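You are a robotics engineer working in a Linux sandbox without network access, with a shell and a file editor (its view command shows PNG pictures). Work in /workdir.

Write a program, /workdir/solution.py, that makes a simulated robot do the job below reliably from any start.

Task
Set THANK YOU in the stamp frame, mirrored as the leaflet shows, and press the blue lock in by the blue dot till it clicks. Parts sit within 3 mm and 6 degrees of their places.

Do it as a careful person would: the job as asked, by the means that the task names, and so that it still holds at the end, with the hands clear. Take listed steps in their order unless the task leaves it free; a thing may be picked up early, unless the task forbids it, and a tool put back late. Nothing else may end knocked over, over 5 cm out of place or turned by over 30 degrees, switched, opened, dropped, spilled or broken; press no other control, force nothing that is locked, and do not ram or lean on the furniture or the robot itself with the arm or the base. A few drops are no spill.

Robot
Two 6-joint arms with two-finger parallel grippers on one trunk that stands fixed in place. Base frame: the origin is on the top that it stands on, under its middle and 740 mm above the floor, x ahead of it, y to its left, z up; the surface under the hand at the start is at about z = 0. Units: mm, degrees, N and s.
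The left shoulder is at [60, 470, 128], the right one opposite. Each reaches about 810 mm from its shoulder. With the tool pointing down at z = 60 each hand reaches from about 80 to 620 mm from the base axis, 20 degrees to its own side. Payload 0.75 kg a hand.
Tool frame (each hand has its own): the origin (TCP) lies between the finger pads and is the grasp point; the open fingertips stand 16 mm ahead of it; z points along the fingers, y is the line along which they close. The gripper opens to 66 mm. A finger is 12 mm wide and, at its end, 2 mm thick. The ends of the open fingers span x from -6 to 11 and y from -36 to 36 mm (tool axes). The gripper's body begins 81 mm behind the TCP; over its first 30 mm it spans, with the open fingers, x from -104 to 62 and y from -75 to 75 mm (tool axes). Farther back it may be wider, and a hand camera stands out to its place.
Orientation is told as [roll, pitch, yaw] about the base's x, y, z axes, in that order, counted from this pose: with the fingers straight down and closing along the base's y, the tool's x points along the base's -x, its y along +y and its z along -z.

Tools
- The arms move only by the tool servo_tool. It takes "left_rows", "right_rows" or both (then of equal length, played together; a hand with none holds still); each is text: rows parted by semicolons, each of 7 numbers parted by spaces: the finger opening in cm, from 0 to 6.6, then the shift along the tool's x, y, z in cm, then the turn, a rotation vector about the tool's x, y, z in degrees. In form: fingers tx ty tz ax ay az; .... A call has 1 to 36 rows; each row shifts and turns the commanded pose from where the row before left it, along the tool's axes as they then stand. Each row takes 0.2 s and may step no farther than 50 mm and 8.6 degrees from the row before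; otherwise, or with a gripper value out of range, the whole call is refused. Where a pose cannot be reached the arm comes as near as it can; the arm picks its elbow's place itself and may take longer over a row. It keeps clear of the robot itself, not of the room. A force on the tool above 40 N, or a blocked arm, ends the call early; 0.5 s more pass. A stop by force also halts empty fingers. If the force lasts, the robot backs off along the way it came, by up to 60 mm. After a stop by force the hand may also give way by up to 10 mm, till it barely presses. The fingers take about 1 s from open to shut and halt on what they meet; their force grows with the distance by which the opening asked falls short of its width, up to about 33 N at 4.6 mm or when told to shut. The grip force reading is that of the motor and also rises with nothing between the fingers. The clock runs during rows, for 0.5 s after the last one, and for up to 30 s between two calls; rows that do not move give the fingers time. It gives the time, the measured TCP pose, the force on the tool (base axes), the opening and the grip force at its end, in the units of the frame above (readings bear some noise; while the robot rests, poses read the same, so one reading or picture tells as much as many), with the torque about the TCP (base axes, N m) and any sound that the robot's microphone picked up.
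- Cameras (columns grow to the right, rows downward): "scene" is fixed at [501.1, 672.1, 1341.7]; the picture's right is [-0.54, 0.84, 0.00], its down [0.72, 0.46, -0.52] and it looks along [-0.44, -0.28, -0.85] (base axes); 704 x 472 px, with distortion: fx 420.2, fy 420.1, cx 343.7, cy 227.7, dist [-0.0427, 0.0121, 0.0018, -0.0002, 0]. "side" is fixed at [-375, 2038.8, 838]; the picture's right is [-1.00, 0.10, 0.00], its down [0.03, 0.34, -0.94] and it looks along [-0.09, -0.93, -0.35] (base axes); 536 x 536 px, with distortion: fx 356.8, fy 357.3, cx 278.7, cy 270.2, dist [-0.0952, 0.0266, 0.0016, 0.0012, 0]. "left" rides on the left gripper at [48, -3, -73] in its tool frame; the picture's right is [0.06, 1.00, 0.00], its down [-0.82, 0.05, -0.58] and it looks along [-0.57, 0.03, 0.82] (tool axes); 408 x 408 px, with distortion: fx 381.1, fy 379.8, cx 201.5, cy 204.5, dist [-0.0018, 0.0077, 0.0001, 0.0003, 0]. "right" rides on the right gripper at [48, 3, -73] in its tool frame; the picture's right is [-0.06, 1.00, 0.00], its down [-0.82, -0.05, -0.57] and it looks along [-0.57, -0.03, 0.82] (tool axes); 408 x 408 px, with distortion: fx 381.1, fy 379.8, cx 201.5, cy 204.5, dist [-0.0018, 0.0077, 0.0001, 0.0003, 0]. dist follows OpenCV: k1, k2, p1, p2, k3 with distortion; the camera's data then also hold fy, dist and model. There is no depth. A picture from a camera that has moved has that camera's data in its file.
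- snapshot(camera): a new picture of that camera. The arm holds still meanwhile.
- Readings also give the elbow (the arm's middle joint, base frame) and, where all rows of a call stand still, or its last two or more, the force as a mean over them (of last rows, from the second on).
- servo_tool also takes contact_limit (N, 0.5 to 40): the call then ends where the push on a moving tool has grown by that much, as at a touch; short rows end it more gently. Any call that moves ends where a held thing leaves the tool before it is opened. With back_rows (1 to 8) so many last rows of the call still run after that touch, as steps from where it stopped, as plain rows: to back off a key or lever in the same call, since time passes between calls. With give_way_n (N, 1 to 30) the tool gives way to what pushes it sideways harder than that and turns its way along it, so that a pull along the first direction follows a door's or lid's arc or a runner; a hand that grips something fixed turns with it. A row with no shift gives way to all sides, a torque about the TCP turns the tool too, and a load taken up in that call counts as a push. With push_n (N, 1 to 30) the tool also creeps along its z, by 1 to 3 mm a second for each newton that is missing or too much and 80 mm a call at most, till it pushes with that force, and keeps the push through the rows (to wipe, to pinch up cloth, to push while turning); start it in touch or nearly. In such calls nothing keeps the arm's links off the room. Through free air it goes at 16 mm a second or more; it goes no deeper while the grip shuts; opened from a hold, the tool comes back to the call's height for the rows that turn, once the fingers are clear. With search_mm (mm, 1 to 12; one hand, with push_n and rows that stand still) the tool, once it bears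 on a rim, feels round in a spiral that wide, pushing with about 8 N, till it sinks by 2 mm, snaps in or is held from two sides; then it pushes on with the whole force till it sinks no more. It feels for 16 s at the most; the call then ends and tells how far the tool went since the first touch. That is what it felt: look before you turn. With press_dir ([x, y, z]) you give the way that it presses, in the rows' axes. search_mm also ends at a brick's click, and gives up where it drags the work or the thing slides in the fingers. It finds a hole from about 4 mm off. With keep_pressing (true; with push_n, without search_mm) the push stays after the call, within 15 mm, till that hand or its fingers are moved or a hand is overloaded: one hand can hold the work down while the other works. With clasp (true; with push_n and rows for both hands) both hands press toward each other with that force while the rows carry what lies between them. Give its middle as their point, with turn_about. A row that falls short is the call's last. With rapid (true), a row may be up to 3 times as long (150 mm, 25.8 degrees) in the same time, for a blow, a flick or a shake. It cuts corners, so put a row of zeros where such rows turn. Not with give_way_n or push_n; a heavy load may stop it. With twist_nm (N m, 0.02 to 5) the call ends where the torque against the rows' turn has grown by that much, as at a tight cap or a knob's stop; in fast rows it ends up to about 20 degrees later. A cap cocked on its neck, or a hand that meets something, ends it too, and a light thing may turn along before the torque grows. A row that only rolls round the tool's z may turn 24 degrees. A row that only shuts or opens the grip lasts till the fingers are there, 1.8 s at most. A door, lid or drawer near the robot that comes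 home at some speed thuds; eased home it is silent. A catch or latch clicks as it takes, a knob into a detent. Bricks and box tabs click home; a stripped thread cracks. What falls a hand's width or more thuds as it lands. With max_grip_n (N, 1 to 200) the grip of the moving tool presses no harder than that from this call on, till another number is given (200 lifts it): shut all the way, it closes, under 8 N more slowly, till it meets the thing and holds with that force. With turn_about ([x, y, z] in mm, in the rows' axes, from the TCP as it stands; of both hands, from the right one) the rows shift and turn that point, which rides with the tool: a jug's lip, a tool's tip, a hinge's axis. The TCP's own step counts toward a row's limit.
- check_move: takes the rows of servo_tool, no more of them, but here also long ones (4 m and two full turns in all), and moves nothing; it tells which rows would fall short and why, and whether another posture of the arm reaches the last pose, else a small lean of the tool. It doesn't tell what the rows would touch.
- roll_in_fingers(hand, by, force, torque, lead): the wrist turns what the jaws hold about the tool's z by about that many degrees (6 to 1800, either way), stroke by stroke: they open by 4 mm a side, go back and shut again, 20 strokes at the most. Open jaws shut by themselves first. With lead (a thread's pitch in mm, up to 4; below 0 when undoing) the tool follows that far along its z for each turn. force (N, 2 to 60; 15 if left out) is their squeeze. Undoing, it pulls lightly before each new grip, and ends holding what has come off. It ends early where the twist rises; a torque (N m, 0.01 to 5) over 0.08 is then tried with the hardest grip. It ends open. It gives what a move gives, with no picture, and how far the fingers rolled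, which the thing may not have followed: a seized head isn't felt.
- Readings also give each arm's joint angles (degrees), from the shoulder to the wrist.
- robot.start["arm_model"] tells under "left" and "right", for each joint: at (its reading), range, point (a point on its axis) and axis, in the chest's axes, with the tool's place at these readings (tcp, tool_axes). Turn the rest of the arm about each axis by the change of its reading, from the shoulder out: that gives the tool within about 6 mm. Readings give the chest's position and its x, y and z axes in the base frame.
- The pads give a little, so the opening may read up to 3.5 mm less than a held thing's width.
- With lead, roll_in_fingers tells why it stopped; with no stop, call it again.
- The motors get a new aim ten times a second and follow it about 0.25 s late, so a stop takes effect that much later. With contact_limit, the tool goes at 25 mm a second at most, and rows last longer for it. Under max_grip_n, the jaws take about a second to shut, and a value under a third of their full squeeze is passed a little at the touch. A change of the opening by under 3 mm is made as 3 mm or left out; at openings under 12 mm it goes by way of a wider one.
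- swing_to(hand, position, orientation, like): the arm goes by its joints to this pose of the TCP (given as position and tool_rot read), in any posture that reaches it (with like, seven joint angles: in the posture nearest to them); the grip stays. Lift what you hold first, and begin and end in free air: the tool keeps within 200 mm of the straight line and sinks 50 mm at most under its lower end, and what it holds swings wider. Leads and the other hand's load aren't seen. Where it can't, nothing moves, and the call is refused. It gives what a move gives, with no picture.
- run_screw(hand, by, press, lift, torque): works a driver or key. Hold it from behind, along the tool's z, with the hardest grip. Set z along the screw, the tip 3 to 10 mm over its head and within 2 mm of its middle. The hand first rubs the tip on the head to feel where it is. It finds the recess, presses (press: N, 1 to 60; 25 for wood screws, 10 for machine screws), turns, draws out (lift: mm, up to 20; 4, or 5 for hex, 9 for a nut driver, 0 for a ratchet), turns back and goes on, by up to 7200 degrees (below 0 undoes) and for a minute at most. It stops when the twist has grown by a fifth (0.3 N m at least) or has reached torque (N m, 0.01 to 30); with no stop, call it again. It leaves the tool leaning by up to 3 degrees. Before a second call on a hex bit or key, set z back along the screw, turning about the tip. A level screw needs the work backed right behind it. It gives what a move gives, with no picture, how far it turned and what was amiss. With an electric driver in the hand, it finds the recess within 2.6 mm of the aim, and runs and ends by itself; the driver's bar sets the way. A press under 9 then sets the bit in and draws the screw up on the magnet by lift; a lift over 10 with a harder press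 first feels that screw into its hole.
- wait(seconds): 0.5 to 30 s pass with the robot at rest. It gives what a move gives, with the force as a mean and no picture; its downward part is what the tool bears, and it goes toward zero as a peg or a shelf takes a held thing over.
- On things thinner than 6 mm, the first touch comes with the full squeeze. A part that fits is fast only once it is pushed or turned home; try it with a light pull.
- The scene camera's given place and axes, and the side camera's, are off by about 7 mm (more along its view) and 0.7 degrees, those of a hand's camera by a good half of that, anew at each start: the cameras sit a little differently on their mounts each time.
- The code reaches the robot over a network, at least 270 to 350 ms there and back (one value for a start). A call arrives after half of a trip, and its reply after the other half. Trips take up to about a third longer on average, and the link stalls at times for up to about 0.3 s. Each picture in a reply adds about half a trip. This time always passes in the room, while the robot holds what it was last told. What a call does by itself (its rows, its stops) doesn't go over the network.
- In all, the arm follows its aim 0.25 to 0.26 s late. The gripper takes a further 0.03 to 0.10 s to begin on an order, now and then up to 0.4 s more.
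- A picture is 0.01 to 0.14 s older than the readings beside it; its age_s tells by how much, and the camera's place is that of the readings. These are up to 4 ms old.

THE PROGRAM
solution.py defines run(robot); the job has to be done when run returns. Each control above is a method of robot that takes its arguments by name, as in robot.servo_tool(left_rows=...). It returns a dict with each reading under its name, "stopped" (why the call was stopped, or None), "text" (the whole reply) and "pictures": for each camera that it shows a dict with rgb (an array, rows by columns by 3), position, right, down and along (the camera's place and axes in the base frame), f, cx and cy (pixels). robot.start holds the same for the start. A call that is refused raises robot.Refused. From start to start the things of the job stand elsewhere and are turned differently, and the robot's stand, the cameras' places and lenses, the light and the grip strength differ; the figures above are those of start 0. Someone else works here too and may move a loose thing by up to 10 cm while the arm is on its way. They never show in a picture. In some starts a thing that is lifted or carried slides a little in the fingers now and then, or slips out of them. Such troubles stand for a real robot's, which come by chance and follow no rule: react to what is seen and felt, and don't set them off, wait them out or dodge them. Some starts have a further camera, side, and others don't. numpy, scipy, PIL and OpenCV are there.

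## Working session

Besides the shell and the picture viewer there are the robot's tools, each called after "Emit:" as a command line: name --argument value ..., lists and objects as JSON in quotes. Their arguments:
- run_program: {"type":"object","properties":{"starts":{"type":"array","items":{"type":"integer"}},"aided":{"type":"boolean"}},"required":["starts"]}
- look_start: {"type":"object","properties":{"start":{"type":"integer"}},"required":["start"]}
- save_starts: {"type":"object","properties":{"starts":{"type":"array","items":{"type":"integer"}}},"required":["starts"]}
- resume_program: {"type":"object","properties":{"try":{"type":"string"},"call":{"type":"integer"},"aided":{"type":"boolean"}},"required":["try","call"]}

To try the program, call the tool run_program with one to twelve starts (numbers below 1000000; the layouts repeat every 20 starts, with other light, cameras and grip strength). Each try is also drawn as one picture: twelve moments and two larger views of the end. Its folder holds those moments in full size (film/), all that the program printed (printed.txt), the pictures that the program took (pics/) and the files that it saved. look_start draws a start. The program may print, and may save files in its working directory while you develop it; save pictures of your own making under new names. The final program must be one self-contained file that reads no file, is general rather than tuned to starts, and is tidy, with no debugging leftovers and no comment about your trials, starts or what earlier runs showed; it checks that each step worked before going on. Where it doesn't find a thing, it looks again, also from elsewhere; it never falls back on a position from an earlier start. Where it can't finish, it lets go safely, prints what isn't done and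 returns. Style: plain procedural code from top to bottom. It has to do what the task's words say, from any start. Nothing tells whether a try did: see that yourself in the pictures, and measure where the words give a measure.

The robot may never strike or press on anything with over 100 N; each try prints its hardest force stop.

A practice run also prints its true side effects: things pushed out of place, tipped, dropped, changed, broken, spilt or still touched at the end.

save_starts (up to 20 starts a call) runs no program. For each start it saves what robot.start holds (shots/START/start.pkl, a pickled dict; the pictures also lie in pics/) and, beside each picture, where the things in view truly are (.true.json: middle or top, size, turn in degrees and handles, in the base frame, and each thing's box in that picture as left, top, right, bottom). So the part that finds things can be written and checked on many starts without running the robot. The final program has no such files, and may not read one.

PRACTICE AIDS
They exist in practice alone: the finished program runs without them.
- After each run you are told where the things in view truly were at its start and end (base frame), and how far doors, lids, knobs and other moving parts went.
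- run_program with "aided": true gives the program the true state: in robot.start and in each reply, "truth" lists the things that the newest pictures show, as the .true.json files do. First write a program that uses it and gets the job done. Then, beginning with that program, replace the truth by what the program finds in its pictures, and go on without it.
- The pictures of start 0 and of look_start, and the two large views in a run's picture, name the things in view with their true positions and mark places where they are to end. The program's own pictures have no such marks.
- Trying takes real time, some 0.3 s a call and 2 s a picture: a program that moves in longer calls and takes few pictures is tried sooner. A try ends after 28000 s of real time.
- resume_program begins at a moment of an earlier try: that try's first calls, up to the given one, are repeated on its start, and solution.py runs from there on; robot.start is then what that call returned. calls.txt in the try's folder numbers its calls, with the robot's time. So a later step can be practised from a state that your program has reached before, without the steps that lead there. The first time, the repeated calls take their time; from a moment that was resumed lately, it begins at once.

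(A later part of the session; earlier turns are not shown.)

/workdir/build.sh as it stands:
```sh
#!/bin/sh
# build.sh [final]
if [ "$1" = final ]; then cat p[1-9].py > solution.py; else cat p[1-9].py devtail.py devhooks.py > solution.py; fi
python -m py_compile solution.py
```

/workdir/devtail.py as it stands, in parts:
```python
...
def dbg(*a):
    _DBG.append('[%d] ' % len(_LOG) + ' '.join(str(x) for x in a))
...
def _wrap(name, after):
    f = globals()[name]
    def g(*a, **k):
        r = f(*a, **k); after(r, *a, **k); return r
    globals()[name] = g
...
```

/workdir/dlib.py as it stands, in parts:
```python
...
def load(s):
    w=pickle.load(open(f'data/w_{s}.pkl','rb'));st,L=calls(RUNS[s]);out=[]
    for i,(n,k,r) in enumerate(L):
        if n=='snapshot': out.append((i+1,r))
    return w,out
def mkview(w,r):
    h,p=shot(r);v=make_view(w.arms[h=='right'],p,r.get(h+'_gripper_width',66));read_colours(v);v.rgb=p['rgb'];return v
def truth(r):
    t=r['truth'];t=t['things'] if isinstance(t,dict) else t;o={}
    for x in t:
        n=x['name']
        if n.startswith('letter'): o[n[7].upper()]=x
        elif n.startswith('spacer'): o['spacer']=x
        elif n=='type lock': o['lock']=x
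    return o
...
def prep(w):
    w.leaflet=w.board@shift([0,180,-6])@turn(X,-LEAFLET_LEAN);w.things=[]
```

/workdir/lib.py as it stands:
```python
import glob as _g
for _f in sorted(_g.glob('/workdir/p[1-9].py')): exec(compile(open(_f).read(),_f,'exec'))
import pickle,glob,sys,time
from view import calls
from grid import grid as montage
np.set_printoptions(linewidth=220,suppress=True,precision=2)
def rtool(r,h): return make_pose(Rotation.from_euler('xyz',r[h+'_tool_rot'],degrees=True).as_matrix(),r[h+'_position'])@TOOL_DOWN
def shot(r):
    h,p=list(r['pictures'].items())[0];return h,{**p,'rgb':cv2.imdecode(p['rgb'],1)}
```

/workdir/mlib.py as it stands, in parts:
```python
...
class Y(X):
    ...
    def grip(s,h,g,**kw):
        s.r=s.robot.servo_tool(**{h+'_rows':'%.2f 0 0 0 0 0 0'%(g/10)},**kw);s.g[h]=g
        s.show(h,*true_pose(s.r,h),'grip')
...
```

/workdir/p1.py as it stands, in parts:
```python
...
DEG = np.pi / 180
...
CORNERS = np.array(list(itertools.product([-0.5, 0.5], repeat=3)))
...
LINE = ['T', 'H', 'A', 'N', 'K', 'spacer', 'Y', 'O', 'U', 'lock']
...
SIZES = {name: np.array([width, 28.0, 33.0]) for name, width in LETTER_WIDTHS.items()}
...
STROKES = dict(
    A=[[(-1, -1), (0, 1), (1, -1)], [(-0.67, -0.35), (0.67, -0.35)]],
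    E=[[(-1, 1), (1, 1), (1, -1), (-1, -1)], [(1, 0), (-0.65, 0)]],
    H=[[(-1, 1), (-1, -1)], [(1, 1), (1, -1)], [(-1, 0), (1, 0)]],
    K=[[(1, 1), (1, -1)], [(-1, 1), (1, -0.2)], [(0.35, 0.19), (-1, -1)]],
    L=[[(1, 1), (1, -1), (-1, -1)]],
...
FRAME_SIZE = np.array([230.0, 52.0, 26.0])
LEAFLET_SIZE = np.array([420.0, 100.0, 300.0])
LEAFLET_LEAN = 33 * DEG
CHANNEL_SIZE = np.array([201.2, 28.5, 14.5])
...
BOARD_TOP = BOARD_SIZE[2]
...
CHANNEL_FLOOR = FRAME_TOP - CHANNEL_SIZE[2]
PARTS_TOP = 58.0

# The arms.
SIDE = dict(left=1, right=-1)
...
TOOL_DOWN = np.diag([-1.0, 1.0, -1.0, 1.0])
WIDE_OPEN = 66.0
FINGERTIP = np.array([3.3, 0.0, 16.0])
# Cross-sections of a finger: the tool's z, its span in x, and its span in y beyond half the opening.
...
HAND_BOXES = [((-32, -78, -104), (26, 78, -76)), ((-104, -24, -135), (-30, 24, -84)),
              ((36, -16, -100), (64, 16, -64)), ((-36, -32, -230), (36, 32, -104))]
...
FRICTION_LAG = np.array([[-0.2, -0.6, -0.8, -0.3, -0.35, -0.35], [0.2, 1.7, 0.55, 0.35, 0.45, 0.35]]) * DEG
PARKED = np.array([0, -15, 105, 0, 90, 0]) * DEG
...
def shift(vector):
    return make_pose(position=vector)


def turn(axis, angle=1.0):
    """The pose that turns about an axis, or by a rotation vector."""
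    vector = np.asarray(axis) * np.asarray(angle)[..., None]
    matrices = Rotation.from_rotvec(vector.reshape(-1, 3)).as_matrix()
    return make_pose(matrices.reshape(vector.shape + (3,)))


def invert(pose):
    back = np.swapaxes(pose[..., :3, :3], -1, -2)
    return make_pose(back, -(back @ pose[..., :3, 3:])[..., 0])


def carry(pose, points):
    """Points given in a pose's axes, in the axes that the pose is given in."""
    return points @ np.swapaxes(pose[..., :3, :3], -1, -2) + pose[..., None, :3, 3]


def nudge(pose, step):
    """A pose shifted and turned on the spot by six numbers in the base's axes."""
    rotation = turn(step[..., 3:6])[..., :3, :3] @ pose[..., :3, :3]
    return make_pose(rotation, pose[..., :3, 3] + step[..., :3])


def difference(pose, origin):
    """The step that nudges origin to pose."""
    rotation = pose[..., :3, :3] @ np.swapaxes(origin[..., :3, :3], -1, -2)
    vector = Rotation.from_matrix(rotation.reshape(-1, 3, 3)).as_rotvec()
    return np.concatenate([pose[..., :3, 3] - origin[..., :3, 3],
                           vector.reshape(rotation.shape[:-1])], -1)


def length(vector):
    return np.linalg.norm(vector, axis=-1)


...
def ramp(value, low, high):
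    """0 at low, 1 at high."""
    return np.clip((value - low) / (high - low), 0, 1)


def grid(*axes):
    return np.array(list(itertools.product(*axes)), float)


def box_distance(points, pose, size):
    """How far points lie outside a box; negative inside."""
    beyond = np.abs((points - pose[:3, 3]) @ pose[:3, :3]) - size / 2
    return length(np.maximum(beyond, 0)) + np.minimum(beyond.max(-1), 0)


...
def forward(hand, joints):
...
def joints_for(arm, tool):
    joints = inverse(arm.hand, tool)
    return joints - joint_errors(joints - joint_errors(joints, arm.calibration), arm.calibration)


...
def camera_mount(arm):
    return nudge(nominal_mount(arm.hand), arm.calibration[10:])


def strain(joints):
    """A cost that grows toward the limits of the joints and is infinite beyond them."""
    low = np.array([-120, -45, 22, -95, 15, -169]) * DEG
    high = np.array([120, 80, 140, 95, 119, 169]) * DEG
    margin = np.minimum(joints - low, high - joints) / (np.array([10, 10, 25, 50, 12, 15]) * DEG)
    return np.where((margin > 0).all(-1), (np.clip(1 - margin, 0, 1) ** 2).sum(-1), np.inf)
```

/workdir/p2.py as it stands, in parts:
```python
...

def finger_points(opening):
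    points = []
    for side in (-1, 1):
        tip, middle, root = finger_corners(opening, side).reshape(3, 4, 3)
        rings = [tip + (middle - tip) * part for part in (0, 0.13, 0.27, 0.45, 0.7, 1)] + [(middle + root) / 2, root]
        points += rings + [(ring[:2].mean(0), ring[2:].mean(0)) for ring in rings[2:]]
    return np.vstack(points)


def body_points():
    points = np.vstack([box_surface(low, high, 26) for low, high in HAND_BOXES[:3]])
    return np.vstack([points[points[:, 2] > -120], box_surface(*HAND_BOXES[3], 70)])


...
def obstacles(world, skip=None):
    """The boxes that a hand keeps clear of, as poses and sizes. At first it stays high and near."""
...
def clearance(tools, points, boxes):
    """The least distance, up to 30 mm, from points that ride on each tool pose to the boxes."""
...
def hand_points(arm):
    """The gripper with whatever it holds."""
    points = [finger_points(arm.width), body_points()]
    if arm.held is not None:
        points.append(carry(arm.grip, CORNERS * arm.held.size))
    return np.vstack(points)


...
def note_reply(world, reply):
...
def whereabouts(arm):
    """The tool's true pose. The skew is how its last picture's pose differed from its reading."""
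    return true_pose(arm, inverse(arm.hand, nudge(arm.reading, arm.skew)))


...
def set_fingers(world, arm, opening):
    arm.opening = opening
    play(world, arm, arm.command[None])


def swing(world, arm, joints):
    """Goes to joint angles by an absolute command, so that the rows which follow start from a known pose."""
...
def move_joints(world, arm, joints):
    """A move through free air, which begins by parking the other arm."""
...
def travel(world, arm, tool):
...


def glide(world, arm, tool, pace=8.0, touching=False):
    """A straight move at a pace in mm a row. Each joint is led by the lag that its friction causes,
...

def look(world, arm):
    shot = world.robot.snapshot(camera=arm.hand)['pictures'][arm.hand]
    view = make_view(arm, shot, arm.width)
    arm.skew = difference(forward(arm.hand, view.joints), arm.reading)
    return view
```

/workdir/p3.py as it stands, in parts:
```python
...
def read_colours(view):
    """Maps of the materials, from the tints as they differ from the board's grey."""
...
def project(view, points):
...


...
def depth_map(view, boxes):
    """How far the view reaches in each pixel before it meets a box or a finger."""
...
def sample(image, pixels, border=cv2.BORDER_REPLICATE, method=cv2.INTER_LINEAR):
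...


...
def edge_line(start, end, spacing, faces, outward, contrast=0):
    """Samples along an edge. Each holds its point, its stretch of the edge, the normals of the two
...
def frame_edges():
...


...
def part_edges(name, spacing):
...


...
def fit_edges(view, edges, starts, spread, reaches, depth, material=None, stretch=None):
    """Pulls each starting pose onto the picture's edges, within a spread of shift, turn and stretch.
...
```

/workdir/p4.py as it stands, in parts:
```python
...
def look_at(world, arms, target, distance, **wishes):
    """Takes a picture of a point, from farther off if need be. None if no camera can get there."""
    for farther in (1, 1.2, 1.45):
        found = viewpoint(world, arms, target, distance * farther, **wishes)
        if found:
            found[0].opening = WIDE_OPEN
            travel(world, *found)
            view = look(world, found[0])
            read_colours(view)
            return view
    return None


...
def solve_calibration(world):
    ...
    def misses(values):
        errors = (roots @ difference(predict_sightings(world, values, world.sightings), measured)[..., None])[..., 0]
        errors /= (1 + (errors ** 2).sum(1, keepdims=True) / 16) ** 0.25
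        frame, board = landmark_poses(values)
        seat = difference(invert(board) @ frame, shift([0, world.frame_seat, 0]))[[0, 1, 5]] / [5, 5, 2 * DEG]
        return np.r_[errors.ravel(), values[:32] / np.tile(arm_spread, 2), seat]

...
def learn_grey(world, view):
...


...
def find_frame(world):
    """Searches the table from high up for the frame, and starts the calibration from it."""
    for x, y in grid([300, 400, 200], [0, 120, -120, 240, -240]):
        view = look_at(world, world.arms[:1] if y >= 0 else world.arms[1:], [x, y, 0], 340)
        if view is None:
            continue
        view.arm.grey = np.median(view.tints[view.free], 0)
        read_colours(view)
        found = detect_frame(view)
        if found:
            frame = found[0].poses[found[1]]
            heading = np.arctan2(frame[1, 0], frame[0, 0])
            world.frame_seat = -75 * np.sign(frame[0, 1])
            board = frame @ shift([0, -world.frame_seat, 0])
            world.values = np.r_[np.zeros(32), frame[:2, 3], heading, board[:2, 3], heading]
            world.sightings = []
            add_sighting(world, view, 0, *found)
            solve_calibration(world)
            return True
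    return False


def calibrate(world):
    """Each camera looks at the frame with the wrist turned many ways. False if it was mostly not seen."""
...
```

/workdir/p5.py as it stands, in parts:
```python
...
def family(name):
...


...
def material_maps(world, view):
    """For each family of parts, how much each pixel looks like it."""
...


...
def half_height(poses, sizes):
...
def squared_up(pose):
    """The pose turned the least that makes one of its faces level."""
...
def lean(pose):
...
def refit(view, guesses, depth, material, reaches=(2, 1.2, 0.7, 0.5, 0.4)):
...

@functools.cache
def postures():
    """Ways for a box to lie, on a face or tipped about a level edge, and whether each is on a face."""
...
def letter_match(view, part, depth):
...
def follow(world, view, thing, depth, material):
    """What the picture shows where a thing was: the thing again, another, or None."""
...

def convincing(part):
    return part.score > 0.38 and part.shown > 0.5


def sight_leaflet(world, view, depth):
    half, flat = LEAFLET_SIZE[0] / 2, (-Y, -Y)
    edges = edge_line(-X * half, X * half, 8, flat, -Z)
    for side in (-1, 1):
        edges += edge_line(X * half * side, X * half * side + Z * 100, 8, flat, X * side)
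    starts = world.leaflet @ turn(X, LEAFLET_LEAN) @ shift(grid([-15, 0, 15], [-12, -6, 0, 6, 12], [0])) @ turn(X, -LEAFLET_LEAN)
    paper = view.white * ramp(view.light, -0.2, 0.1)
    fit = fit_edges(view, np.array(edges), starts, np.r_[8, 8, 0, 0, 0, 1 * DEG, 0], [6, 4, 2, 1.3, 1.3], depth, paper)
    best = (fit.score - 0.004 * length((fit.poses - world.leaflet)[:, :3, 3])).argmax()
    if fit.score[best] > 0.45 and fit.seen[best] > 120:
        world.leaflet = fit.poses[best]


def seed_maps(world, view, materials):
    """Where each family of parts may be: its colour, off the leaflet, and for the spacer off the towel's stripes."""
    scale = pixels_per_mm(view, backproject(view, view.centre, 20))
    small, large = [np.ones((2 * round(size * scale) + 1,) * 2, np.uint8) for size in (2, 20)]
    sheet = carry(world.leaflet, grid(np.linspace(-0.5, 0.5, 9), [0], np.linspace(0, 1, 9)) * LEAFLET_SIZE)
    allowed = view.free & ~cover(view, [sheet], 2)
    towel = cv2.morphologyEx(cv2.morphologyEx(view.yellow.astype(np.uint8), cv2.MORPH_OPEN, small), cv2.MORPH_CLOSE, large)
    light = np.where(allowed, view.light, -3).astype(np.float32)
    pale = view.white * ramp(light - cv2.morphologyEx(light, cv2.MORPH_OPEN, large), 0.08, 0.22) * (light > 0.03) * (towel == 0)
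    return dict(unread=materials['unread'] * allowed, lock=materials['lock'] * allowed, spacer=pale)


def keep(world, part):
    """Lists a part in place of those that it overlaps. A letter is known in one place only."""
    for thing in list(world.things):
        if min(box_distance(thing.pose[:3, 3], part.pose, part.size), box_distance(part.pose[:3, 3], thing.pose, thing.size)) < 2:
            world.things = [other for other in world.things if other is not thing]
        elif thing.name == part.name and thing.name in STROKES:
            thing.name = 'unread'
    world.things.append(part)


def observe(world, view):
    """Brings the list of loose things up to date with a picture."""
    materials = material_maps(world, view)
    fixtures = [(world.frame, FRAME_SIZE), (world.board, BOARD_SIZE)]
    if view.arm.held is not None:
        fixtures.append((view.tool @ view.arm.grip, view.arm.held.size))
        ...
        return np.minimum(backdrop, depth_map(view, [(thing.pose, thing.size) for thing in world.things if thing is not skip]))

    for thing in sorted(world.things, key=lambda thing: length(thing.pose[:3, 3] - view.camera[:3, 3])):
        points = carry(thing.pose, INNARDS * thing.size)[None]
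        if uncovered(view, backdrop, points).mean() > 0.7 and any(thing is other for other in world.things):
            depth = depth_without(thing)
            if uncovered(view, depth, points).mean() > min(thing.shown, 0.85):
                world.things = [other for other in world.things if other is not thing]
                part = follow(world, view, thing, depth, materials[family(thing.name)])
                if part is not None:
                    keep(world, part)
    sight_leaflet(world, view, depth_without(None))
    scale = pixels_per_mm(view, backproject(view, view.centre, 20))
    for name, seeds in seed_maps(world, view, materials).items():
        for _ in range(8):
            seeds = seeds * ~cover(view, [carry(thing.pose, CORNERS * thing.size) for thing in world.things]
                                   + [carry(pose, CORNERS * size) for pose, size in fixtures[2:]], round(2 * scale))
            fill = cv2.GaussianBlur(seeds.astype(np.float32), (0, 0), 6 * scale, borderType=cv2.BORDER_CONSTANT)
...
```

View /workdir/v/a.png

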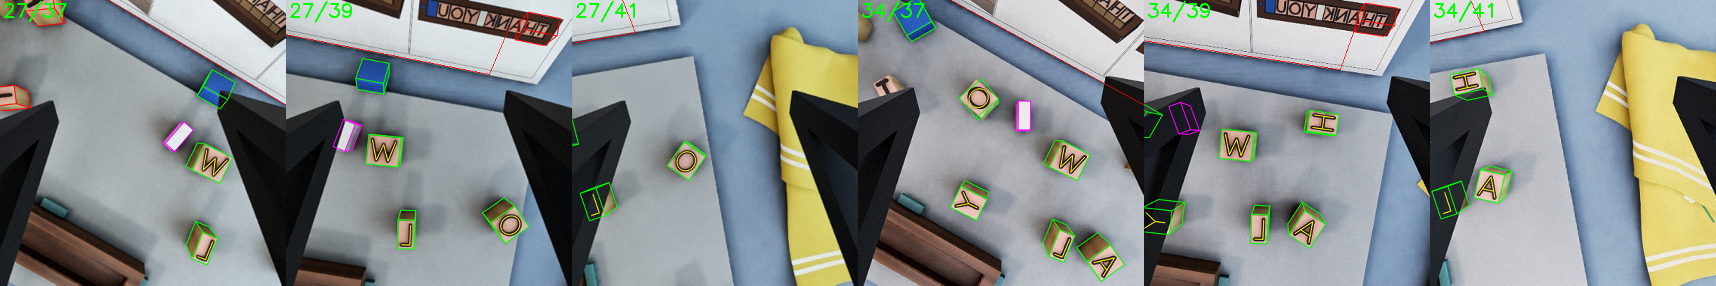

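```bash
cd /workdir && python - <<'E'
s=open('p1.py').read()
s=s.replace("LEAFLET_SIZE = np.array([420.0, 100.0, 300.0])","LEAFLET_SIZE = np.array([480.0, 100.0, 300.0])")
s=s.replace("""FINGERTIP = np""","""FINGER_ROOM = 6.5
FINGERTIP = np""")
open('p1.py','w').write(s)

s=open('p5.py').read()
a=s.index("def sight_leaflet(");b=s.index("def seed_maps(")
s=s[:a]+'''def sight_leaflet(world, view, depth):
    """Fits the line on which the leaflet stands."""
    edges = np.array(edge_line(-200 * X, 200 * X, 8, (-Y, -Y), -Z))
    offsets = np.arange(-24, 25, 6)
    starts = shift(offsets[:, None] * world.board[:3, 1]) @ world.leaflet
    paper = view.white * ramp(view.light, -0.2, 0.1)
    fit = fit_edges(view, edges, starts, np.r_[8, 0, 0, 0, 0, 1 * DEG, 0], [6, 4, 2, 1.3, 1.3], depth, paper)
    best = (fit.score - 0.004 * np.abs(offsets)).argmax()
    if fit.score[best] > 0.45 and fit.seen[best] > 120:
        world.leaflet = fit.poses[best]


def refit_frame(world, view, depth):
    """Follows the frame, which has some play between its stops. False if it isn't where it was."""
    starts = world.frame @ shift(grid([-3, 0, 3], [-3, 0, 3], [0]))
    spread = np.r_[2.5, 2.5, 1, 0.15 * DEG, 0.15 * DEG, 1 * DEG, 0]
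    brown = view.warm * ramp(view.light, 0, -0.3)
    fit = fit_edges(view, frame_edges(), starts, spread, [7, 5, 3, 2, 1.5, 1.5], depth, brown)
    best = (fit.score - 0.01 * length((fit.poses - world.frame)[:, :3, 3])).argmax()
    if fit.score[best] < 0.25 or fit.seen[best] < 150:
        return False
    pose = fit.poses[best]
    world.frame = shift(pose[:3, 3]) @ turn(Z, np.arctan2(pose[1, 0], pose[0, 0]))
    return True


def measure_grip(world, view):
    """Fits the held part between the fingers, in the tool's axes. False if it isn't seen there."""
    arm, part = view.arm, view.arm.held
    material = material_maps(world, view)[family(part.name)]
    local = SimpleNamespace(**{**vars(view), 'camera': camera_mount(arm)})
    edges, stretch = part_edges(part.name, 2), part.size[0] / SIZES[part.name][0]
    for slips in (grid([0], [0], [0], [0], [-5, 0, 5], [0]), grid(range(-8, 9, 4), [0], range(-8, 13, 4), [0], range(-40, 41, 10), [0])):
        starts = nudge(arm.grip, slips * [1, 1, 1, DEG, DEG, DEG])
        fit = fit_edges(local, edges, starts, np.r_[3, 0.7, 3, 0.7 * DEG, 8 * DEG, 0.7 * DEG, 0], [9, 6, 4, 3, 2, 2],
                        depth_map(view, []), material, np.full(len(starts), stretch))
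        best = (fit.score * fit.seen ** 0.3).argmax()
        if fit.score[best] > 0.5:
            break
    if fit.score[best] > 0.2:
        arm.grip = fit.poses[best]
    return fit.score[best] > 0.2


'''+s[b:]
s=s.replace('''def convincing(part):''','''def follow_set_part(view, thing, depth, material):
    """A part in the line has too few edges of its own to be searched for, so it stays unless it is plainly gone."""
    near = [SimpleNamespace(**{**vars(thing), 'pose': thing.pose @ shift(X * along)}) for along in (0, -3, 3)]
    same = refit(view, near, depth, material)[0]
    if letter_match(view, same, depth) > 0.75 or (thing.name not in STROKES and same.score > 0.45):
        return same
    top = project(view, carry(squared_up(thing.pose), grid([-0.3, 0, 0.3], [-0.3, 0, 0.3], [0.5]) * thing.size))[None]
    looks = dict(unread=ramp(view.light, -0.6, -0.3), lock=view.blue, spacer=view.white)[family(thing.name)]
    return thing if sample(looks, top).max() > 0.5 else None


def convincing(part):''')
s=s.replace("""                part = follow(world, view, thing, depth, materials[family(thing.name)])
""","""                material = materials[family(thing.name)]
                if in_line(world, thing, 4):
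                    part = follow_set_part(view, thing, depth, material)
                else:
                    part = follow(world, view, thing, depth, material)
""")
open('p5.py','w').write(s)

s=open('p4.py').read()
s=s.replace("shift([0, world.frame_seat, 0]))","shift(-75 * Y) @ turn(Z, world.frame_turn))")
s=s.replace("""            world.frame_seat = -75 * np.sign(frame[0, 1])
            board = frame @ shift([0, -world.frame_seat, 0])
            world.values = np.r_[np.zeros(32), frame[:2, 3], heading, board[:2, 3], heading]
""","""            world.frame_turn = 0 if frame[0, 1] > 0 else np.pi
            board = frame @ turn(Z, world.frame_turn) @ shift(75 * Y)
            world.values = np.r_[np.zeros(32), frame[:2, 3], heading, board[:2, 3], heading + world.frame_turn]
""")
s=s.replace("""            view = look(world, found[0])
            read_colours(view)
            return view
""","""            return look(world, found[0])
""")
open('p4.py','w').write(s)

s=open('p2.py').read()
s=s.replace("""    arm.skew = difference(forward(arm.hand, view.joints), arm.reading)
""","""    arm.skew = difference(forward(arm.hand, view.joints), arm.reading)
    read_colours(view)
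""")
s=s.replace("""def look(world, arm):""",'''def place_tool(world, arm, tool, tolerance):
    """Glides to a pose and corrects what friction leaves over, until the fingertips are within tolerance."""
    for _ in range(4):
        if not glide(world, arm, tool):
            return False
        miss = difference(whereabouts(arm) @ shift(FINGERTIP), tool @ shift(FINGERTIP))
        if (np.abs(miss) < [tolerance, tolerance, 1.5 * tolerance, *[1.5 * DEG] * 3]).all():
            break
    return True


def rise(world, arm, direction=Z):
    """Draws the hand straight out until it and its load are above all the parts."""
    here = whereabouts(arm)
    way = (PARTS_TOP + 12 - carry(here, hand_points(arm))[:, 2].min()) / direction[2]
    return way < 8 or glide(world, arm, shift(direction * way) @ here, pace=12)


def look(world, arm):''')
open('p2.py','w').write(s)
E
cat > p6.py <<'E'


# ---------------------------------------------------------------- planning

def symmetries(name):
    """The turns that leave a part looking the same."""
    halves = [turn(Z, 0), turn(Z, np.pi), turn(X, np.pi), turn(Y, np.pi)]
    if name == 'spacer':
        return np.array(halves + [half @ turn(X, np.pi / 2) for half in halves])
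    return np.array(halves if name == 'lock' else halves[:2] if name in ('H', 'N', 'O') else halves[:1])


def slot(name):
    """A part's place in the frame's axes, with the line tight against the channel's far end."""
    before = sum(SIZES[other][0] for other in LINE[:LINE.index(name)])
    width, _, height = SIZES[name]
    return shift([CHANNEL_SIZE[0] / 2 - before - width / 2, 0, FRAME_SIZE[2] / 2 - CHANNEL_SIZE[2] + height / 2])


def misplacement(world, thing):
    """How a part is shifted and turned from its place, in the frame's axes."""
    steps = difference(invert(world.frame) @ thing.pose @ symmetries(thing.name), slot(thing.name))
    return steps[length(steps[:, 3:]).argmin()]


def in_line(world, thing, tolerance):
    if thing.name not in LINE:
        return False
    step = misplacement(world, thing)
    return np.abs(step[:3]).max() < tolerance and length(step[3:]) < 2 * tolerance * DEG


def shortfall(gap, least, ample):
    """A cost that grows as a gap falls from ample to the least allowed."""
    return np.where(gap < least, np.inf, 3 * ramp(gap, ample, least) ** 2)


def rate(arm, tools, hovers, opening, boxes):
    """The cost of tool poses and the poses above them: strain, slant, and want of room for the hand."""
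    costs = strain(joints_for(arm, tools)) + 0.5 * strain(joints_for(arm, hovers)) + 1.5 * (1 + tools[:, 2, 2])
    for points, least, ample in [(finger_points(opening), 0, 7), (body_points(), 5, 20)]:
        possible = np.isfinite(costs)
        costs[possible] += shortfall(clearance(tools[possible], points, boxes), least, ample)
    return costs


def staying_bonus(arm, hovers):
    """Favours the plan that the hand is already following."""
    steps = difference(hovers, whereabouts(arm))
    return 1.0 * ramp(length(steps[:, 3:]), 20 * DEG, 6 * DEG) * ramp(length(steps[:, :2]), 90, 10)


def raised(poses, sizes):
    """The shift that lifts parts at these poses above all the others."""
    return shift(Z * (PARTS_TOP + 10 + half_height(poses, sizes) - poses[..., 2, 3])[..., None])


def turns_left(name, poses):
    """How many quarter turns it takes to stand parts at these poses up. An unread part should lie."""
    if name == 'unread':
        return 1 + 0.5 * np.abs(poses[..., 2, 2])
    return np.arccos(np.clip((poses[..., None, :, :] @ symmetries(name))[..., 2, 2].max(-1), -1, 1)) / (np.pi / 2)


def slot_plans(world, arm, part, grips, opening):
    """For each grip, the cost of setting the part straight into the frame, and the turn that it goes in with."""
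    costs = np.full((len(grips), len(symmetries(part.name))), np.inf)
    if part.name in LINE:
        place = world.frame @ slot(part.name)
        tools = place @ invert(grips[:, None] @ symmetries(part.name))
        upright = (tools[..., 2, 2] < -np.cos(24 * DEG)) & (np.abs(tools[..., :3, 1] @ place[:3, 1]) > 0.95)
        if upright.any():
            costs[upright] = rate(arm, tools[upright], raised(place, part.size) @ tools[upright], opening, obstacles(world, part))
    return costs.min(1), symmetries(part.name)[costs.argmin(1)]


def stances(part):
    """The six ways for a part to stand on the board, and what each costs in further handling."""
    faces = np.array([turn(Z, 0), turn(X, np.pi)] + [turn(axis, side * np.pi / 2) for axis in (X, Y) for side in (-1, 1)])
    return shift(Z * (BOARD_TOP + half_height(faces, part.size))[:, None]) @ faces, 4 + 5 * turns_left(part.name, faces)


def stance_costs(part, grips, opening):
    """What each stance would cost with each grip on an empty board."""
    poses, further = stances(part)
    tools = poses @ invert(grips)[:, None]
    costs = further + 1.5 * (1 + tools[..., 2, 2])
    for points, least, ample in [(finger_points(opening)[:8], 0, 7), (box_corners(HAND_BOXES), 5, 20)]:
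        costs += shortfall((tools[..., 2, :3] @ points.T).min(-1) + tools[..., 2, 3] - BOARD_TOP, least, ample)
    return costs


def open_spots(world, part):
    """Spots on the board to put a part down on, with costs that favour room and easy reach."""
    spots = carry(world.board, grid(np.arange(-240, 241, 20), np.arange(-110, 111, 20), [-BOARD_TOP / 2]))
    boxes = [(thing.pose, thing.size) for thing in world.things if thing is not part] + [(world.frame, FRAME_SIZE)]
    room = np.min([box_distance(spots + 22 * Z, pose, size) for pose, size in boxes], 0)
    reach = strain(joints_for(world.arms[0], shift(spots + 60 * Z) @ turn(Z, -np.pi / 3) @ TOOL_DOWN))
    costs = 0.6 * shortfall(room, 28, 65) + np.minimum(reach, 3) + world.whim[:len(spots)]
    chosen = []
    for k in np.argsort(costs)[:np.isfinite(costs).sum()]:
        if len(chosen) < 24 and all(length(spots[k] - spots[other]) > 35 for other in chosen):
            chosen.append(k)
    return spots[chosen], costs[chosen]


def board_plan(world, arm, part, grip, opening, spots):
    """The cheapest way to put a held part down on the board: its cost and the part's pose."""
    poses, further = stances(part)
    bare = stance_costs(part, grip[None], opening)[0]
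    useful = np.isfinite(bare) & (bare < bare.min() + 6)
    if not useful.any() or not len(spots[0]):
        return np.inf, None
    places = shift(spots[0])[:, None, None] @ turn(Z, np.arange(0, 360, 20) * DEG)[:, None] @ poses[useful]
    costs = np.broadcast_to(spots[1][:, None, None] + further[useful], places.shape[:3]).ravel()
    places = places.reshape(-1, 4, 4)
    tools = places @ invert(grip)
    hovers = raised(places, part.size) @ tools
    costs = costs + rate(arm, tools, hovers, opening, obstacles(world, part))
    if arm.held is not None:
        costs -= staying_bonus(arm, hovers)
    return costs.min(), places[costs.argmin()]


def grips_across(part, axis):
    """Grips that close along one of the part's axes, as its poses in the tool's axes, by orientation
    and by the fingertips' place on it. Also what each costs for a poor hold."""
    across = [turn(Z, np.pi / 2), turn(Z, 0), turn(X, np.pi / 2)][axis]
    turns = (turn(Y, np.arange(0, 360, 7.5) * DEG) @ np.array([across, turn(X, np.pi) @ across])[:, None]).reshape(-1, 4, 4)
    turns = turns[(part.pose @ invert(turns))[:, 2, 2] < -np.cos(58 * DEG)]
    offsets = grid([-8, -4, 0, 4, 8], [0], np.arange(-8, 11, 2))
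    grips = shift(FINGERTIP + offsets) @ turns[:, None]
    pad = carry(invert(grips), FINGERTIP + grid([-3.5, 0, 3.5], [0], [-1, -4, -7, -10]))
    bite = ramp((part.size / 2 - np.abs(pad)).min(-1), -1.5, 2.5).mean(-1)
    return grips, shortfall(bite, 0.45, 1) + 0.003 * (offsets ** 2).sum(1)


def best_grasp(world, part):
    """The arm and grasp that bring a part toward its place at the least cost, or None."""
    options = []
    for arm, axis in itertools.product(world.arms, range(3)):
        opening = part.size[axis] + 2 * FINGER_ROOM
        grips, costs = grips_across(part, axis)
        count, good = len(grips), np.isfinite(costs)
        if not good.any():
            continue
        tools = part.pose @ invert(grips[good])
        back = np.maximum((PARTS_TOP + 12 - carry(tools, FINGERTIP[None])[:, 0, 2]) / -tools[:, 2, 2], 40)
        hovers = tools @ shift(-Z * back[:, None])
        costs[good] += rate(arm, tools, hovers, opening, obstacles(world, part)) - staying_bonus(arm, hovers)
        hover_poses, direct, staged = np.zeros_like(grips), np.full(costs.shape, np.inf), np.full(costs.shape, np.inf)
        hover_poses[good], good = hovers, np.isfinite(costs)
        if good.any():
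            direct[good] = slot_plans(world, arm, part, grips[good], opening)[0]
            staged[good] = stance_costs(part, grips[good], opening).min(1)
        for row, k in enumerate((costs + np.minimum(direct, staged)).argmin(1)):
            options.append(SimpleNamespace(arm=arm, grip=grips[row, k], hover=hover_poses[row, k], opening=opening,
                                           cost=costs[row, k], direct=direct[row, k], staged=staged[row, k]))
    options.sort(key=lambda option: option.cost + min(option.direct, option.staged))
    best, least, spots = None, np.inf, open_spots(world, part)
    for option in options[:12]:
        if option.cost + min(option.direct, option.staged) > least - 0.5:
            break
        if option.staged < option.direct:
            option.staged = board_plan(world, option.arm, part, option.grip, option.opening, spots)[0]
        if option.cost + min(option.direct, option.staged) < least:
            best, least = option, option.cost + min(option.direct, option.staged)
    return best
E
python - <<'E'
s=open('/workdir/p2.py').read()
s=s.replace("""def finger_points(opening):""","""def box_corners(boxes):
    return np.vstack([grid(*zip(low, high)) for low, high in boxes])


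def finger_points(opening):""")
s=s.replace("def body_points():","@functools.cache\ndef body_points():")
open('/workdir/p2.py','w').write(s)
s=open('/workdir/p6.py').read()
s=s.replace("count, good = len(grips), np.isfinite(costs)","good = np.isfinite(costs)")
open('/workdir/p6.py','w').write(s)
E
cat > t4.py <<'E'
# dry planning on perceived worlds
from dlib import *
def desc(arm,part,grip,pose):
    tool=pose@invert(grip);j=np.degrees(joints_for(arm,tool)).round(0)
    g=[clearance(tool[None],p,obstacles(w,part))[0].round(0) for p in (finger_points(40),body_points())]
    return f"{pose[:3,3].round(0)} tilt {np.degrees(np.arccos(-tool[2,2])):.0f} gaps {g[0]},{g[1]}"
for s in map(int,sys.argv[1:]):
    try: w=pickle.load(open(f'data/p_{s}.pkl','rb'))
    except Exception:
        w,S=load(s);prep(w);k0=16 if s==35 else 15
        for i,r in S[k0:k0+12]: observe(w,mkview(w,r))
        w.T={};[w.T.update(truth(r)) for i,r in S[k0:k0+12]];pickle.dump(w,open(f'data/p_{s}.pkl','wb'))
    off=w.frame[:3,3]-[280,30,25];print('==',s)
    for name in LINE:
        part=min(w.things,key=lambda t:length(t.pose[:3,3]-off-w.T[name]['centre']));log=[]
        for k in range(5):
            w.whim=w.random.uniform(0,.3,400);t0=time.process_time();g=best_grasp(w,part);dt=time.process_time()-t0
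            if g is None: log.append('NO GRASP '+str(part.pose[:3,3].round(0)));break
            a=g.arm;txt=f"{a.hand[0]} {dt:.1f}s c{g.cost:.1f} ax{np.abs(g.grip[1,:3]).argmax()} {desc(a,part,g.grip,part.pose)}"
            if g.direct<=g.staged:
                sym=slot_plans(w,a,part,g.grip[None],g.opening)[1][0];part.pose=w.frame@slot(name)
                if k or g.cost+g.direct>2.5 or name=='spacer': log.append(txt+f" -> slot c{g.direct:.1f} "+desc(a,part,g.grip@sym,part.pose)[16:]+f' {(g.grip[:3,3]-FINGERTIP)[::2]}')
                break
            c,p=board_plan(w,a,part,g.grip,g.opening,open_spots(w,part));part.pose=p;log.append(txt+f" -> c{c:.1f} turns {turns_left(part.name,p):.0f} "+desc(a,part,g.grip,p))
            if part.name=='unread': part.name=name;part.size=SIZES[name]
        for l in log: print(' ',name[:3],l)
E
python t4.py 26 35 39
```

```text
== 26
  spa r 0.1s c0.3 ax1 [396. -88.  26.] tilt 0 gaps 8.0,30.0 -> slot c0.8  tilt 0 gaps 4.0,30.0 [0. 4.]
  O r 0.1s c0.1 ax0 [512. -43.  14.] tilt 22 gaps 9.0,21.0 -> c9.2 turns 1 [381.  49.  26.] tilt 23 gaps 12.0,21.0
  O l 0.2s c0.7 ax0 [381.  49.  26.] tilt 38 gaps 14.0,16.0 -> c4.6 turns 0 [281. 209.  28.] tilt 52 gaps 12.0,19.0
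  O l 0.2s c0.1 ax1 [281. 209.  28.] tilt 0 gaps 20.0,30.0 -> slot c0.1  tilt 0 gaps 6.0,30.0 [0. 4.]
  loc l 0.1s c2.3 ax1 [473. 151.  20.] tilt 30 gaps 5.0,19.0 -> c4.8 turns 0 [421. 249.  26.] tilt 60 gaps 19.0,23.0
  loc l 0.1s c0.2 ax1 [421. 249.  26.] tilt 0 gaps 18.0,30.0 -> slot c0.6  tilt 0 gaps 4.0,30.0 [0. 4.]
== 35
  spa r 0.1s c2.4 ax2 [520. -11.  20.] tilt 25 gaps 4.0,30.0 -> slot c0.3  tilt 8 gaps 5.0,30.0 [0. 6.]
  O r 0.1s c0.0 ax1 [518. -89.  17.] tilt 12 gaps 9.0,30.0 -> c9.4 turns 1 [392.  28.  24.] tilt 8 gaps 11.0,30.0
  O l 0.2s c0.0 ax1 [392.  28.  24.] tilt 0 gaps 12.0,30.0 -> c9.0 turns 1 [473. 268.  25.] tilt 0 gaps 12.0,30.0
  O l 0.1s c0.5 ax1 [473. 268.  25.] tilt 37 gaps 11.0,28.0 -> c4.6 turns 0 [373. 269.  28.] tilt 53 gaps 14.0,24.0
  O l 0.1s c0.0 ax1 [373. 269.  28.] tilt 0 gaps 20.0,30.0 -> slot c0.1  tilt 0 gaps 6.0,30.0 [0. 4.]
  loc r 0.1s c1.6 ax1 [459. -23.  20.] tilt 45 gaps 4.0,21.0 -> c4.9 turns 0 [472.  88.  26.] tilt 45 gaps 17.0,15.0
  loc l 0.1s c0.2 ax1 [472.  88.  26.] tilt 0 gaps 18.0,30.0 -> slot c0.6  tilt 0 gaps 4.0,30.0 [0. 4.]
== 39
  T l 0.1s c0.0 ax1 [517. 140.  17.] tilt 10 gaps 11.0,30.0 -> c9.1 turns 1 [409. 250.  24.] tilt 15 gaps 11.0,30.0
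  T l 0.1s c0.8 ax1 [409. 250.  24.] tilt 45 gaps 7.0,24.0 -> c4.5 turns 0 [429. 250.  28.] tilt 45 gaps 17.0,28.0
  T l 0.1s c0.1 ax1 [429. 250.  28.] tilt 8 gaps 20.0,30.0 -> slot c0.1  tilt 8 gaps 6.0,30.0 [-4.  4.]
  H r 0.1s c0.1 ax1 [520. -82.  20.] tilt 15 gaps 13.0,30.0 -> c9.2 turns 1 [369.  10.  24.] tilt 15 gaps 11.0,30.0
  H l 0.2s c0.4 ax1 [369.  10.  24.] tilt 37 gaps 9.0,19.0 -> c4.7 turns 0 [409. 250.  28.] tilt 53 gaps 17.0,21.0
  H l 0.1s c0.0 ax1 [409. 250.  28.] tilt 0 gaps 20.0,30.0 -> slot c0.1  tilt 0 gaps 6.0,30.0 [0. 4.]
  spa r 0.1s c0.3 ax2 [ 399. -257.   14.] tilt 0 gaps 6.0,30.0 -> slot c0.8  tilt 0 gaps 4.0,30.0 [0. 4.]
  loc r 0.1s c2.2 ax1 [462.  37.  20.] tilt 38 gaps 5.0,17.0 -> c4.9 turns 0 [429. 130.  26.] tilt 53 gaps 11.0,15.0
  loc l 0.2s c0.2 ax1 [429. 130.  26.] tilt 0 gaps 18.0,30.0 -> slot c0.6  tilt 0 gaps 4.0,30.0 [0. 4.]
```

```bash
cd /workdir && python - <<'E'
s=open('p6.py').read()
s=s.replace("costs = 0.6 * shortfall(room, 28, 65) + np","costs = 0.5 * shortfall(room, 28, 55) + ramp(room, 100, 30) + np")
open('p6.py','w').write(s)
E
cat > p7.py <<'E'


# ---------------------------------------------------------------- handling

def successor(world, thing):
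    """What the list now holds in a thing's place, or None."""
    same = [other for other in world.things if family(other.name) == family(thing.name)
            and length(other.pose[:3, 3] - thing.pose[:3, 3]) < 18]
    return min(same, key=lambda other: length(other.pose[:3, 3] - thing.pose[:3, 3]), default=None)


def closing_axis(grip):
    return np.abs(grip[1, :3]).argmax()


def holding(arm):
    return arm.width > arm.held.size[closing_axis(arm.grip)] - 5


def let_go(world, arm):
    """Opens the fingers, lists the part where the hand left it, draws back and looks."""
    part, width = arm.held, arm.held.size[closing_axis(arm.grip)]
    part.pose, part.shown = whereabouts(arm) @ arm.grip, 0.5
    world.last_seen[part.name] = part.pose[:3, 3]
    if holding(arm):
        keep(world, part)
    arm.held = None
    set_fingers(world, arm, width + 2 * FINGER_ROOM)
    rise(world, arm, -whereabouts(arm)[:3, 2])
    observe(world, look(world, arm))


def close_on(world, part, grasp):
    """Goes the last of the way, shuts the fingers and lifts. False if they hold nothing of the part's width."""
    arm, axis = grasp.arm, closing_axis(grasp.grip)
    place_tool(world, arm, part.pose @ invert(grasp.grip), 1.5)
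    grip = invert(whereabouts(arm)) @ part.pose
    set_fingers(world, arm, 0)
    closing = grip[:3, axis] * np.sign(grip[1, axis])
    arm.held, arm.grip = part, nudge(grip, np.r_[-grip[1, 3] * Y, np.cross(closing, Y)])
    world.things = [thing for thing in world.things if thing is not part]
    if part.name == 'unread' and axis == 0 and 12 < arm.width < 32:
        part.size = np.r_[arm.width + PAD_GIVE, part.size[1:]]
    if abs(arm.width + PAD_GIVE - part.size[axis]) > 3.5 and (part.name != 'unread' or not 12 < arm.width < 36):
        let_go(world, arm)
        return False
    rise(world, arm)
    return True


def pick_up(world, part):
    """Closes in on a part, looking and planning anew at each stage. Gives the arm that holds it, or None."""
    name = part.name
    for stage in range(7):
        grasp = best_grasp(world, part)
        if grasp is None:
            return None
        arm, tool = grasp.arm, part.pose @ invert(grasp.grip)
        step = difference(invert(tool) @ whereabouts(arm), np.eye(4))
        short = FINGERTIP[2] + 5 - carry(grasp.grip, CORNERS * part.size)[:, 2].min()
        lined_up = stage > 0 and length(step[3:]) < 16 * DEG and length(step[:2]) < 18 and step[2] > -150
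        if lined_up and step[2] > -short - 10 and length(step[3:]) < 9 * DEG and length(step[:2]) < 6:
            return arm if close_on(world, part, grasp) else None
        arm.opening = grasp.opening
        if lined_up:
            glide(world, arm, tool @ shift(-short * Z))
        else:
            for any_arm in world.arms:
                rise(world, any_arm, -whereabouts(any_arm)[:3, 2])
            travel(world, arm, grasp.hover)
        observe(world, look(world, arm))
        part = successor(world, part)
        if part is None or part.name != name:
            return None
    return None


def check_load(world, arm):
    """Looks at the held part and at what lies below it. None if the part is gone."""
    view = look(world, arm)
    if not holding(arm):
        return None
    measure_grip(world, view)
    observe(world, view)
    return view


def put_down(world, arm, place):
    """Lowers the held part until it stands on the board."""
    glide(world, arm, shift(8 * Z) @ place @ invert(arm.grip))
    for _ in range(3):
        glide(world, arm, shift(-2 * Z) @ place @ invert(arm.grip), pace=4, touching=True)
        if (whereabouts(arm) @ arm.grip)[2, 3] < place[2, 3] + 2:
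            break
        place = shift(-1.5 * Z) @ place


def line_up(world, arm):
    """Measures the held part and the frame in one picture. Gives how the part is off its place,
    and the gap to the part before it; or None if part or frame are gone."""
    view = check_load(world, arm)
    if view is None:
        return None
    boxes = [(thing.pose, thing.size) for thing in world.things] + [(view.tool @ arm.grip, arm.held.size)]
    if not refit_frame(world, view, depth_map(view, boxes)):
        return None
    step = difference(invert(world.frame) @ view.tool @ arm.grip, slot(arm.held.name))
    before = known(world, LINE[LINE.index(arm.held.name) - 1]) if arm.held.name != LINE[0] else None
    return step, (misplacement(world, before)[0] if before else 0) - step[0]


def insert(world, arm):
    """Lowers the held part into the channel a little short of its place, and slides it up to the line."""
    name = arm.held.name

    def tool_at(along, above):
        return world.frame @ shift([along, 0, above]) @ slot(name) @ invert(arm.grip)

    mouth = CHANNEL_SIZE[2] + 4
    for attempt in range(3):
        for _ in range(3):
            place_tool(world, arm, tool_at(-ENTRY_GAP, mouth), 0.7)
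            found = line_up(world, arm)
            if found is None:
                return False
            if abs(found[0][1]) < 0.9 and length(found[0][3:]) < 2 * DEG and found[1] > 2.5:
                break
        contact = found[0][0] + found[1]
        entry = -ENTRY_GAP
        if name == 'lock':
            entry = max(contact, 0) + 1.5
            glide(world, arm, tool_at(entry, mouth), pace=3, touching=True)
        glide(world, arm, tool_at(entry, -1), pace=3, touching=True)
        if difference(whereabouts(arm), tool_at(entry, 0))[2] < 8:
            break
    else:
        return False
    for push in (2.5, 4.5, 6.5):
        glide(world, arm, tool_at(max(contact, 0) + push, -push / 2), pace=3, touching=True)
        found = line_up(world, arm)
        if found is None:
            return False
        if found[1] < 0.8 and found[0][0] > -1.5 and found[0][2] < 2:
            break
    return True


def deliver(world, arm):
    """Takes the held part into the frame if the grip allows it, and else to the board, turned toward upright."""
    part, to_frame = arm.held, True
    opening = part.size[closing_axis(arm.grip)] + 2 * FINGER_ROOM
    for _ in range(8):
        if check_load(world, arm) is None:
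            break
        cost, place = board_plan(world, arm, part, arm.grip, opening, open_spots(world, part))
        direct, symmetry = slot_plans(world, arm, part, arm.grip[None], opening)
        into_frame = to_frame and np.isfinite(direct[0]) and direct[0] < cost + 1
        if into_frame:
            arm.grip = arm.grip @ symmetry[0]
            place = world.frame @ shift(-ENTRY_GAP * X) @ slot(part.name)
        if place is None:
            break
        hover = raised(place, part.size) @ place @ invert(arm.grip)
        step = difference(hover, whereabouts(arm))
        if length(step[:3]) > 30 or length(step[3:]) > 15 * DEG:
            travel(world, arm, hover)
        elif not into_frame:
            put_down(world, arm, place)
            break
        elif insert(world, arm) or not holding(arm):
            break
        else:
            to_frame = False
            rise(world, arm)
    let_go(world, arm)
E
cat > p9.py <<'E'


# ---------------------------------------------------------------- the job

def known(world, name):
    return max([thing for thing in world.things if thing.name == name], key=lambda thing: thing.score, default=None)


def survey(world):
    """Looks the board and its surroundings over, row by row."""
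    spots = grid(np.linspace(290, -290, 5), [-135, 0, 125], [10]).reshape(5, 3, 3)
    spots[1::2] = spots[1::2, ::-1]
    for spot in carry(world.board, spots.reshape(-1, 3)):
        view = look_at(world, [world.arms[int(spot[1] < 0)]], spot, 290)
        if view is not None:
            learn_grey(world, view)
            observe(world, view)


def search(world, name, scatter):
    """Looks for a part from new places, beginning where it was last seen, until it or a new unread block turns up."""
    unread = sum(thing.name == 'unread' for thing in world.things)
    start = world.last_seen.get(name, world.board[:3, 3])
    spots = carry(world.board, grid(np.linspace(-420, 420, 7), [-260, -135, 0, 125], [10]))
    spots[:, :2] += world.random.normal(0, scatter, (len(spots), 2))
    for spot in [start * [1, 1, 0], *spots[np.argsort(length(spots - start))]]:
        view = look_at(world, world.arms, spot, 290)
        if view is not None:
            observe(world, view)
        if known(world, name) or (name in STROKES and sum(thing.name == 'unread' for thing in world.things) > unread):
            return


def examine(world, thing):
    """Looks at an unread block from above and from both ends. Gives it back if it is still unread."""
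    for end in (0, 1, -1):
        along = thing.pose[:3, 2] * [1, 1, 0]
        if end == 1:
            ends = along * np.sign(thing.pose[2, 2] + 0.01)
        direction = Z if end == 0 else Z + 1.2 * end * ends
        view = look_at(world, world.arms, thing.pose[:3, 3], 160, direction=direction)
        if view is not None:
            observe(world, view)
        thing = successor(world, thing)
        if thing is None or thing.name != 'unread':
            return None
    return thing


def move_part(world, part):
    world.whim = world.random.uniform(0, 0.3, 400)
    world.last_seen[part.name] = part.pose[:3, 3]
    arm = pick_up(world, part)
    if arm is not None:
        deliver(world, arm)
    for arm in world.arms:
        rise(world, arm, -whereabouts(arm)[:3, 2])


def work_on(world, name, attempt):
    """Takes the next step toward setting a part."""
    part = known(world, name)
    unread = [thing for thing in world.things if thing.name == 'unread']
    if part is None and name in STROKES and unread:
        part = examine(world, min(unread, key=lambda thing: abs(thing.size[0] - SIZES[name][0])))
    elif part is None:
        search(world, name, 8 * attempt)
    if part is not None:
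        move_part(world, part)


def not_set(world):
    return [name for name in LINE if known(world, name) is None or not in_line(world, known(world, name), 3)]


def make_world(robot):
    arms = [SimpleNamespace(hand=hand, calibration=np.zeros(16), lag=FRICTION_LAG.copy(), skew=np.zeros(6),
                            opening=WIDE_OPEN, in_step=False, held=None, grip=None, grey=np.zeros(3), greys=[])
            for hand in SIDE]
    world = SimpleNamespace(robot=robot, arms=arms, things=[], last_seen={}, frame=None, board=None, leaflet=None,
                            random=np.random.default_rng(0))
    note_reply(world, robot.start)
    for arm in arms:
        arm.command = arm.joints
    return world


def run(robot):
    world = make_world(robot)
    swing(world, world.arms[1], PARKED)
    if not (find_frame(world) and calibrate(world)):
        print('Not done: the stamp frame was not found.')
        return
    world.leaflet = world.board @ shift([0, 180, -BOARD_TOP / 2]) @ turn(X, -LEAFLET_LEAN)
    survey(world)
    attempts = dict.fromkeys(LINE, 0)
    while not_set(world) and attempts[not_set(world)[0]] < 7:
        name = not_set(world)[0]
        work_on(world, name, attempts[name])
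        attempts[name] += 1
    print('Not set:', not_set(world))
    for arm in world.arms:
        move_joints(world, arm, PARKED)
E
python - <<'E'
s=open('/workdir/p1.py').read()
s=s.replace("FINGER_ROOM = 6.5\n","FINGER_ROOM = 6.5\nPAD_GIVE = 0.9\n").replace("PARTS_TOP = 58.0\n","PARTS_TOP = 58.0\nENTRY_GAP = 7.0\n")
open('/workdir/p1.py','w').write(s)
E
cat > devhooks.py <<'E'
_U = np.array([1, 1, 1, DEG, DEG, DEG])
def _t(p): return 'None' if p is None else '%s%s ln%.0f s%.2f' % (p.name, p.pose[:3, 3].round(1), np.degrees(lean(p.pose)), p.score)
def _pre(name, before):
    f = globals()[name]
    def g(*a, **k):
        before(*a, **k); return f(*a, **k)
    globals()[name] = g
_STATES = {}
def _state(w, *a):
    r, w.robot = w.robot, None
    rep, w.reply = w.reply, {k: v for k, v in w.reply.items() if k != 'pictures'}
    _STATES[len(_LOG)] = _pk.dumps(w); w.robot = r; w.reply = rep
    _pk.dump(_STATES, open('states.pkl', 'wb')) if a and a[0] == 'save' else None
_WORLD = []
_wrap('make_world', lambda r, robot: _WORLD.append(r))
_save0 = _save
def _save(robot):
    _save0(robot); _pk.dump(_STATES, open('states.pkl', 'wb'))
_pre('look', _state)
_wrap('sight_landmark', lambda r, w, v, lm: r or dbg('not seen', lm))
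_wrap('move_joints', lambda r, w, a, j: dbg('  travel', a.hand, np.degrees(j).round(0), 'err', np.degrees(a.joints - j).round(1), 'tcp', a.reading[:3, 3].round(0)))
_wrap('glide', lambda r, w, a, t, **k: dbg('    glide', 'touch' if k.get('touching') else '', (t @ shift(FINGERTIP))[:3, 3].round(0), 'miss', (difference(whereabouts(a) @ shift(FINGERTIP), t @ shift(FINGERTIP)) / _U).round(1), 'F', np.round(w.reply[a.hand + '_contact_force'])))
_wrap('swing', lambda r, w, a, j: dbg('  swing', a.hand, 'err', np.degrees(a.joints - j).round(1)))
_wrap('survey', lambda r, w: dbg('SURVEY', '; '.join(_t(t) for t in w.things)))
_pre('work_on', lambda w, n, k: (_state(w), dbg('WORK', n, k, _t(known(w, n)), 't=%.0f' % w.reply['time_s'])))
_pre('search', lambda w, n, k: dbg('SEARCH', n))
_wrap('examine', lambda r, w, t: dbg('EXAMINED', _t(t), '->', _t(successor(w, t))))
_wrap('best_grasp', lambda r, w, p: dbg('  grasp', _t(p), 'NONE' if r is None else '%s ax%d tilt %.0f c%.1f d%.1f s%.1f off %s' % (r.arm.hand, closing_axis(r.grip), np.degrees(np.arccos(-(p.pose @ invert(r.grip))[2, 2])), r.cost, r.direct, r.staged, (r.grip[:3, 3] - FINGERTIP)[::2])))
_wrap('set_fingers', lambda r, w, a, o: dbg('  fingers %.0f -> %.1f' % (o, a.width)))
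_mg = measure_grip
def measure_grip(w, v):
    g = v.arm.grip; r = _mg(w, v); dbg('  grip', r, 'change', (difference(v.arm.grip, g) / _U).round(1), 'at', (v.arm.grip[:3, 3] - FINGERTIP).round(1), 'w', v.arm.width); return r
_rf = refit_frame
def refit_frame(w, v, d):
    g = w.frame; r = _rf(w, v, d); dbg('  frame', r, (difference(w.frame, g) / _U)[[0, 1, 2, 5]].round(1)); return r
_wrap('line_up', lambda r, w, a: dbg('  line_up', r and ((r[0] / _U).round(1), round(float(r[1]), 1))))
_wrap('insert', lambda r, w, a: dbg('  INSERT', r))
_pre('put_down', lambda w, a, p: dbg('  PUT', p[:3, 3].round(0), 'turns', turns_left(a.held.name, p)))
_wrap('let_go', lambda r, w, a: dbg('  LINE', ' '.join('%s%s' % (n[:2], (misplacement(w, known(w, n)) / _U).round(1)) for n in LINE if known(w, n) and in_line(w, known(w, n), 12))))
E
./build.sh && echo built
```

```text
built
```

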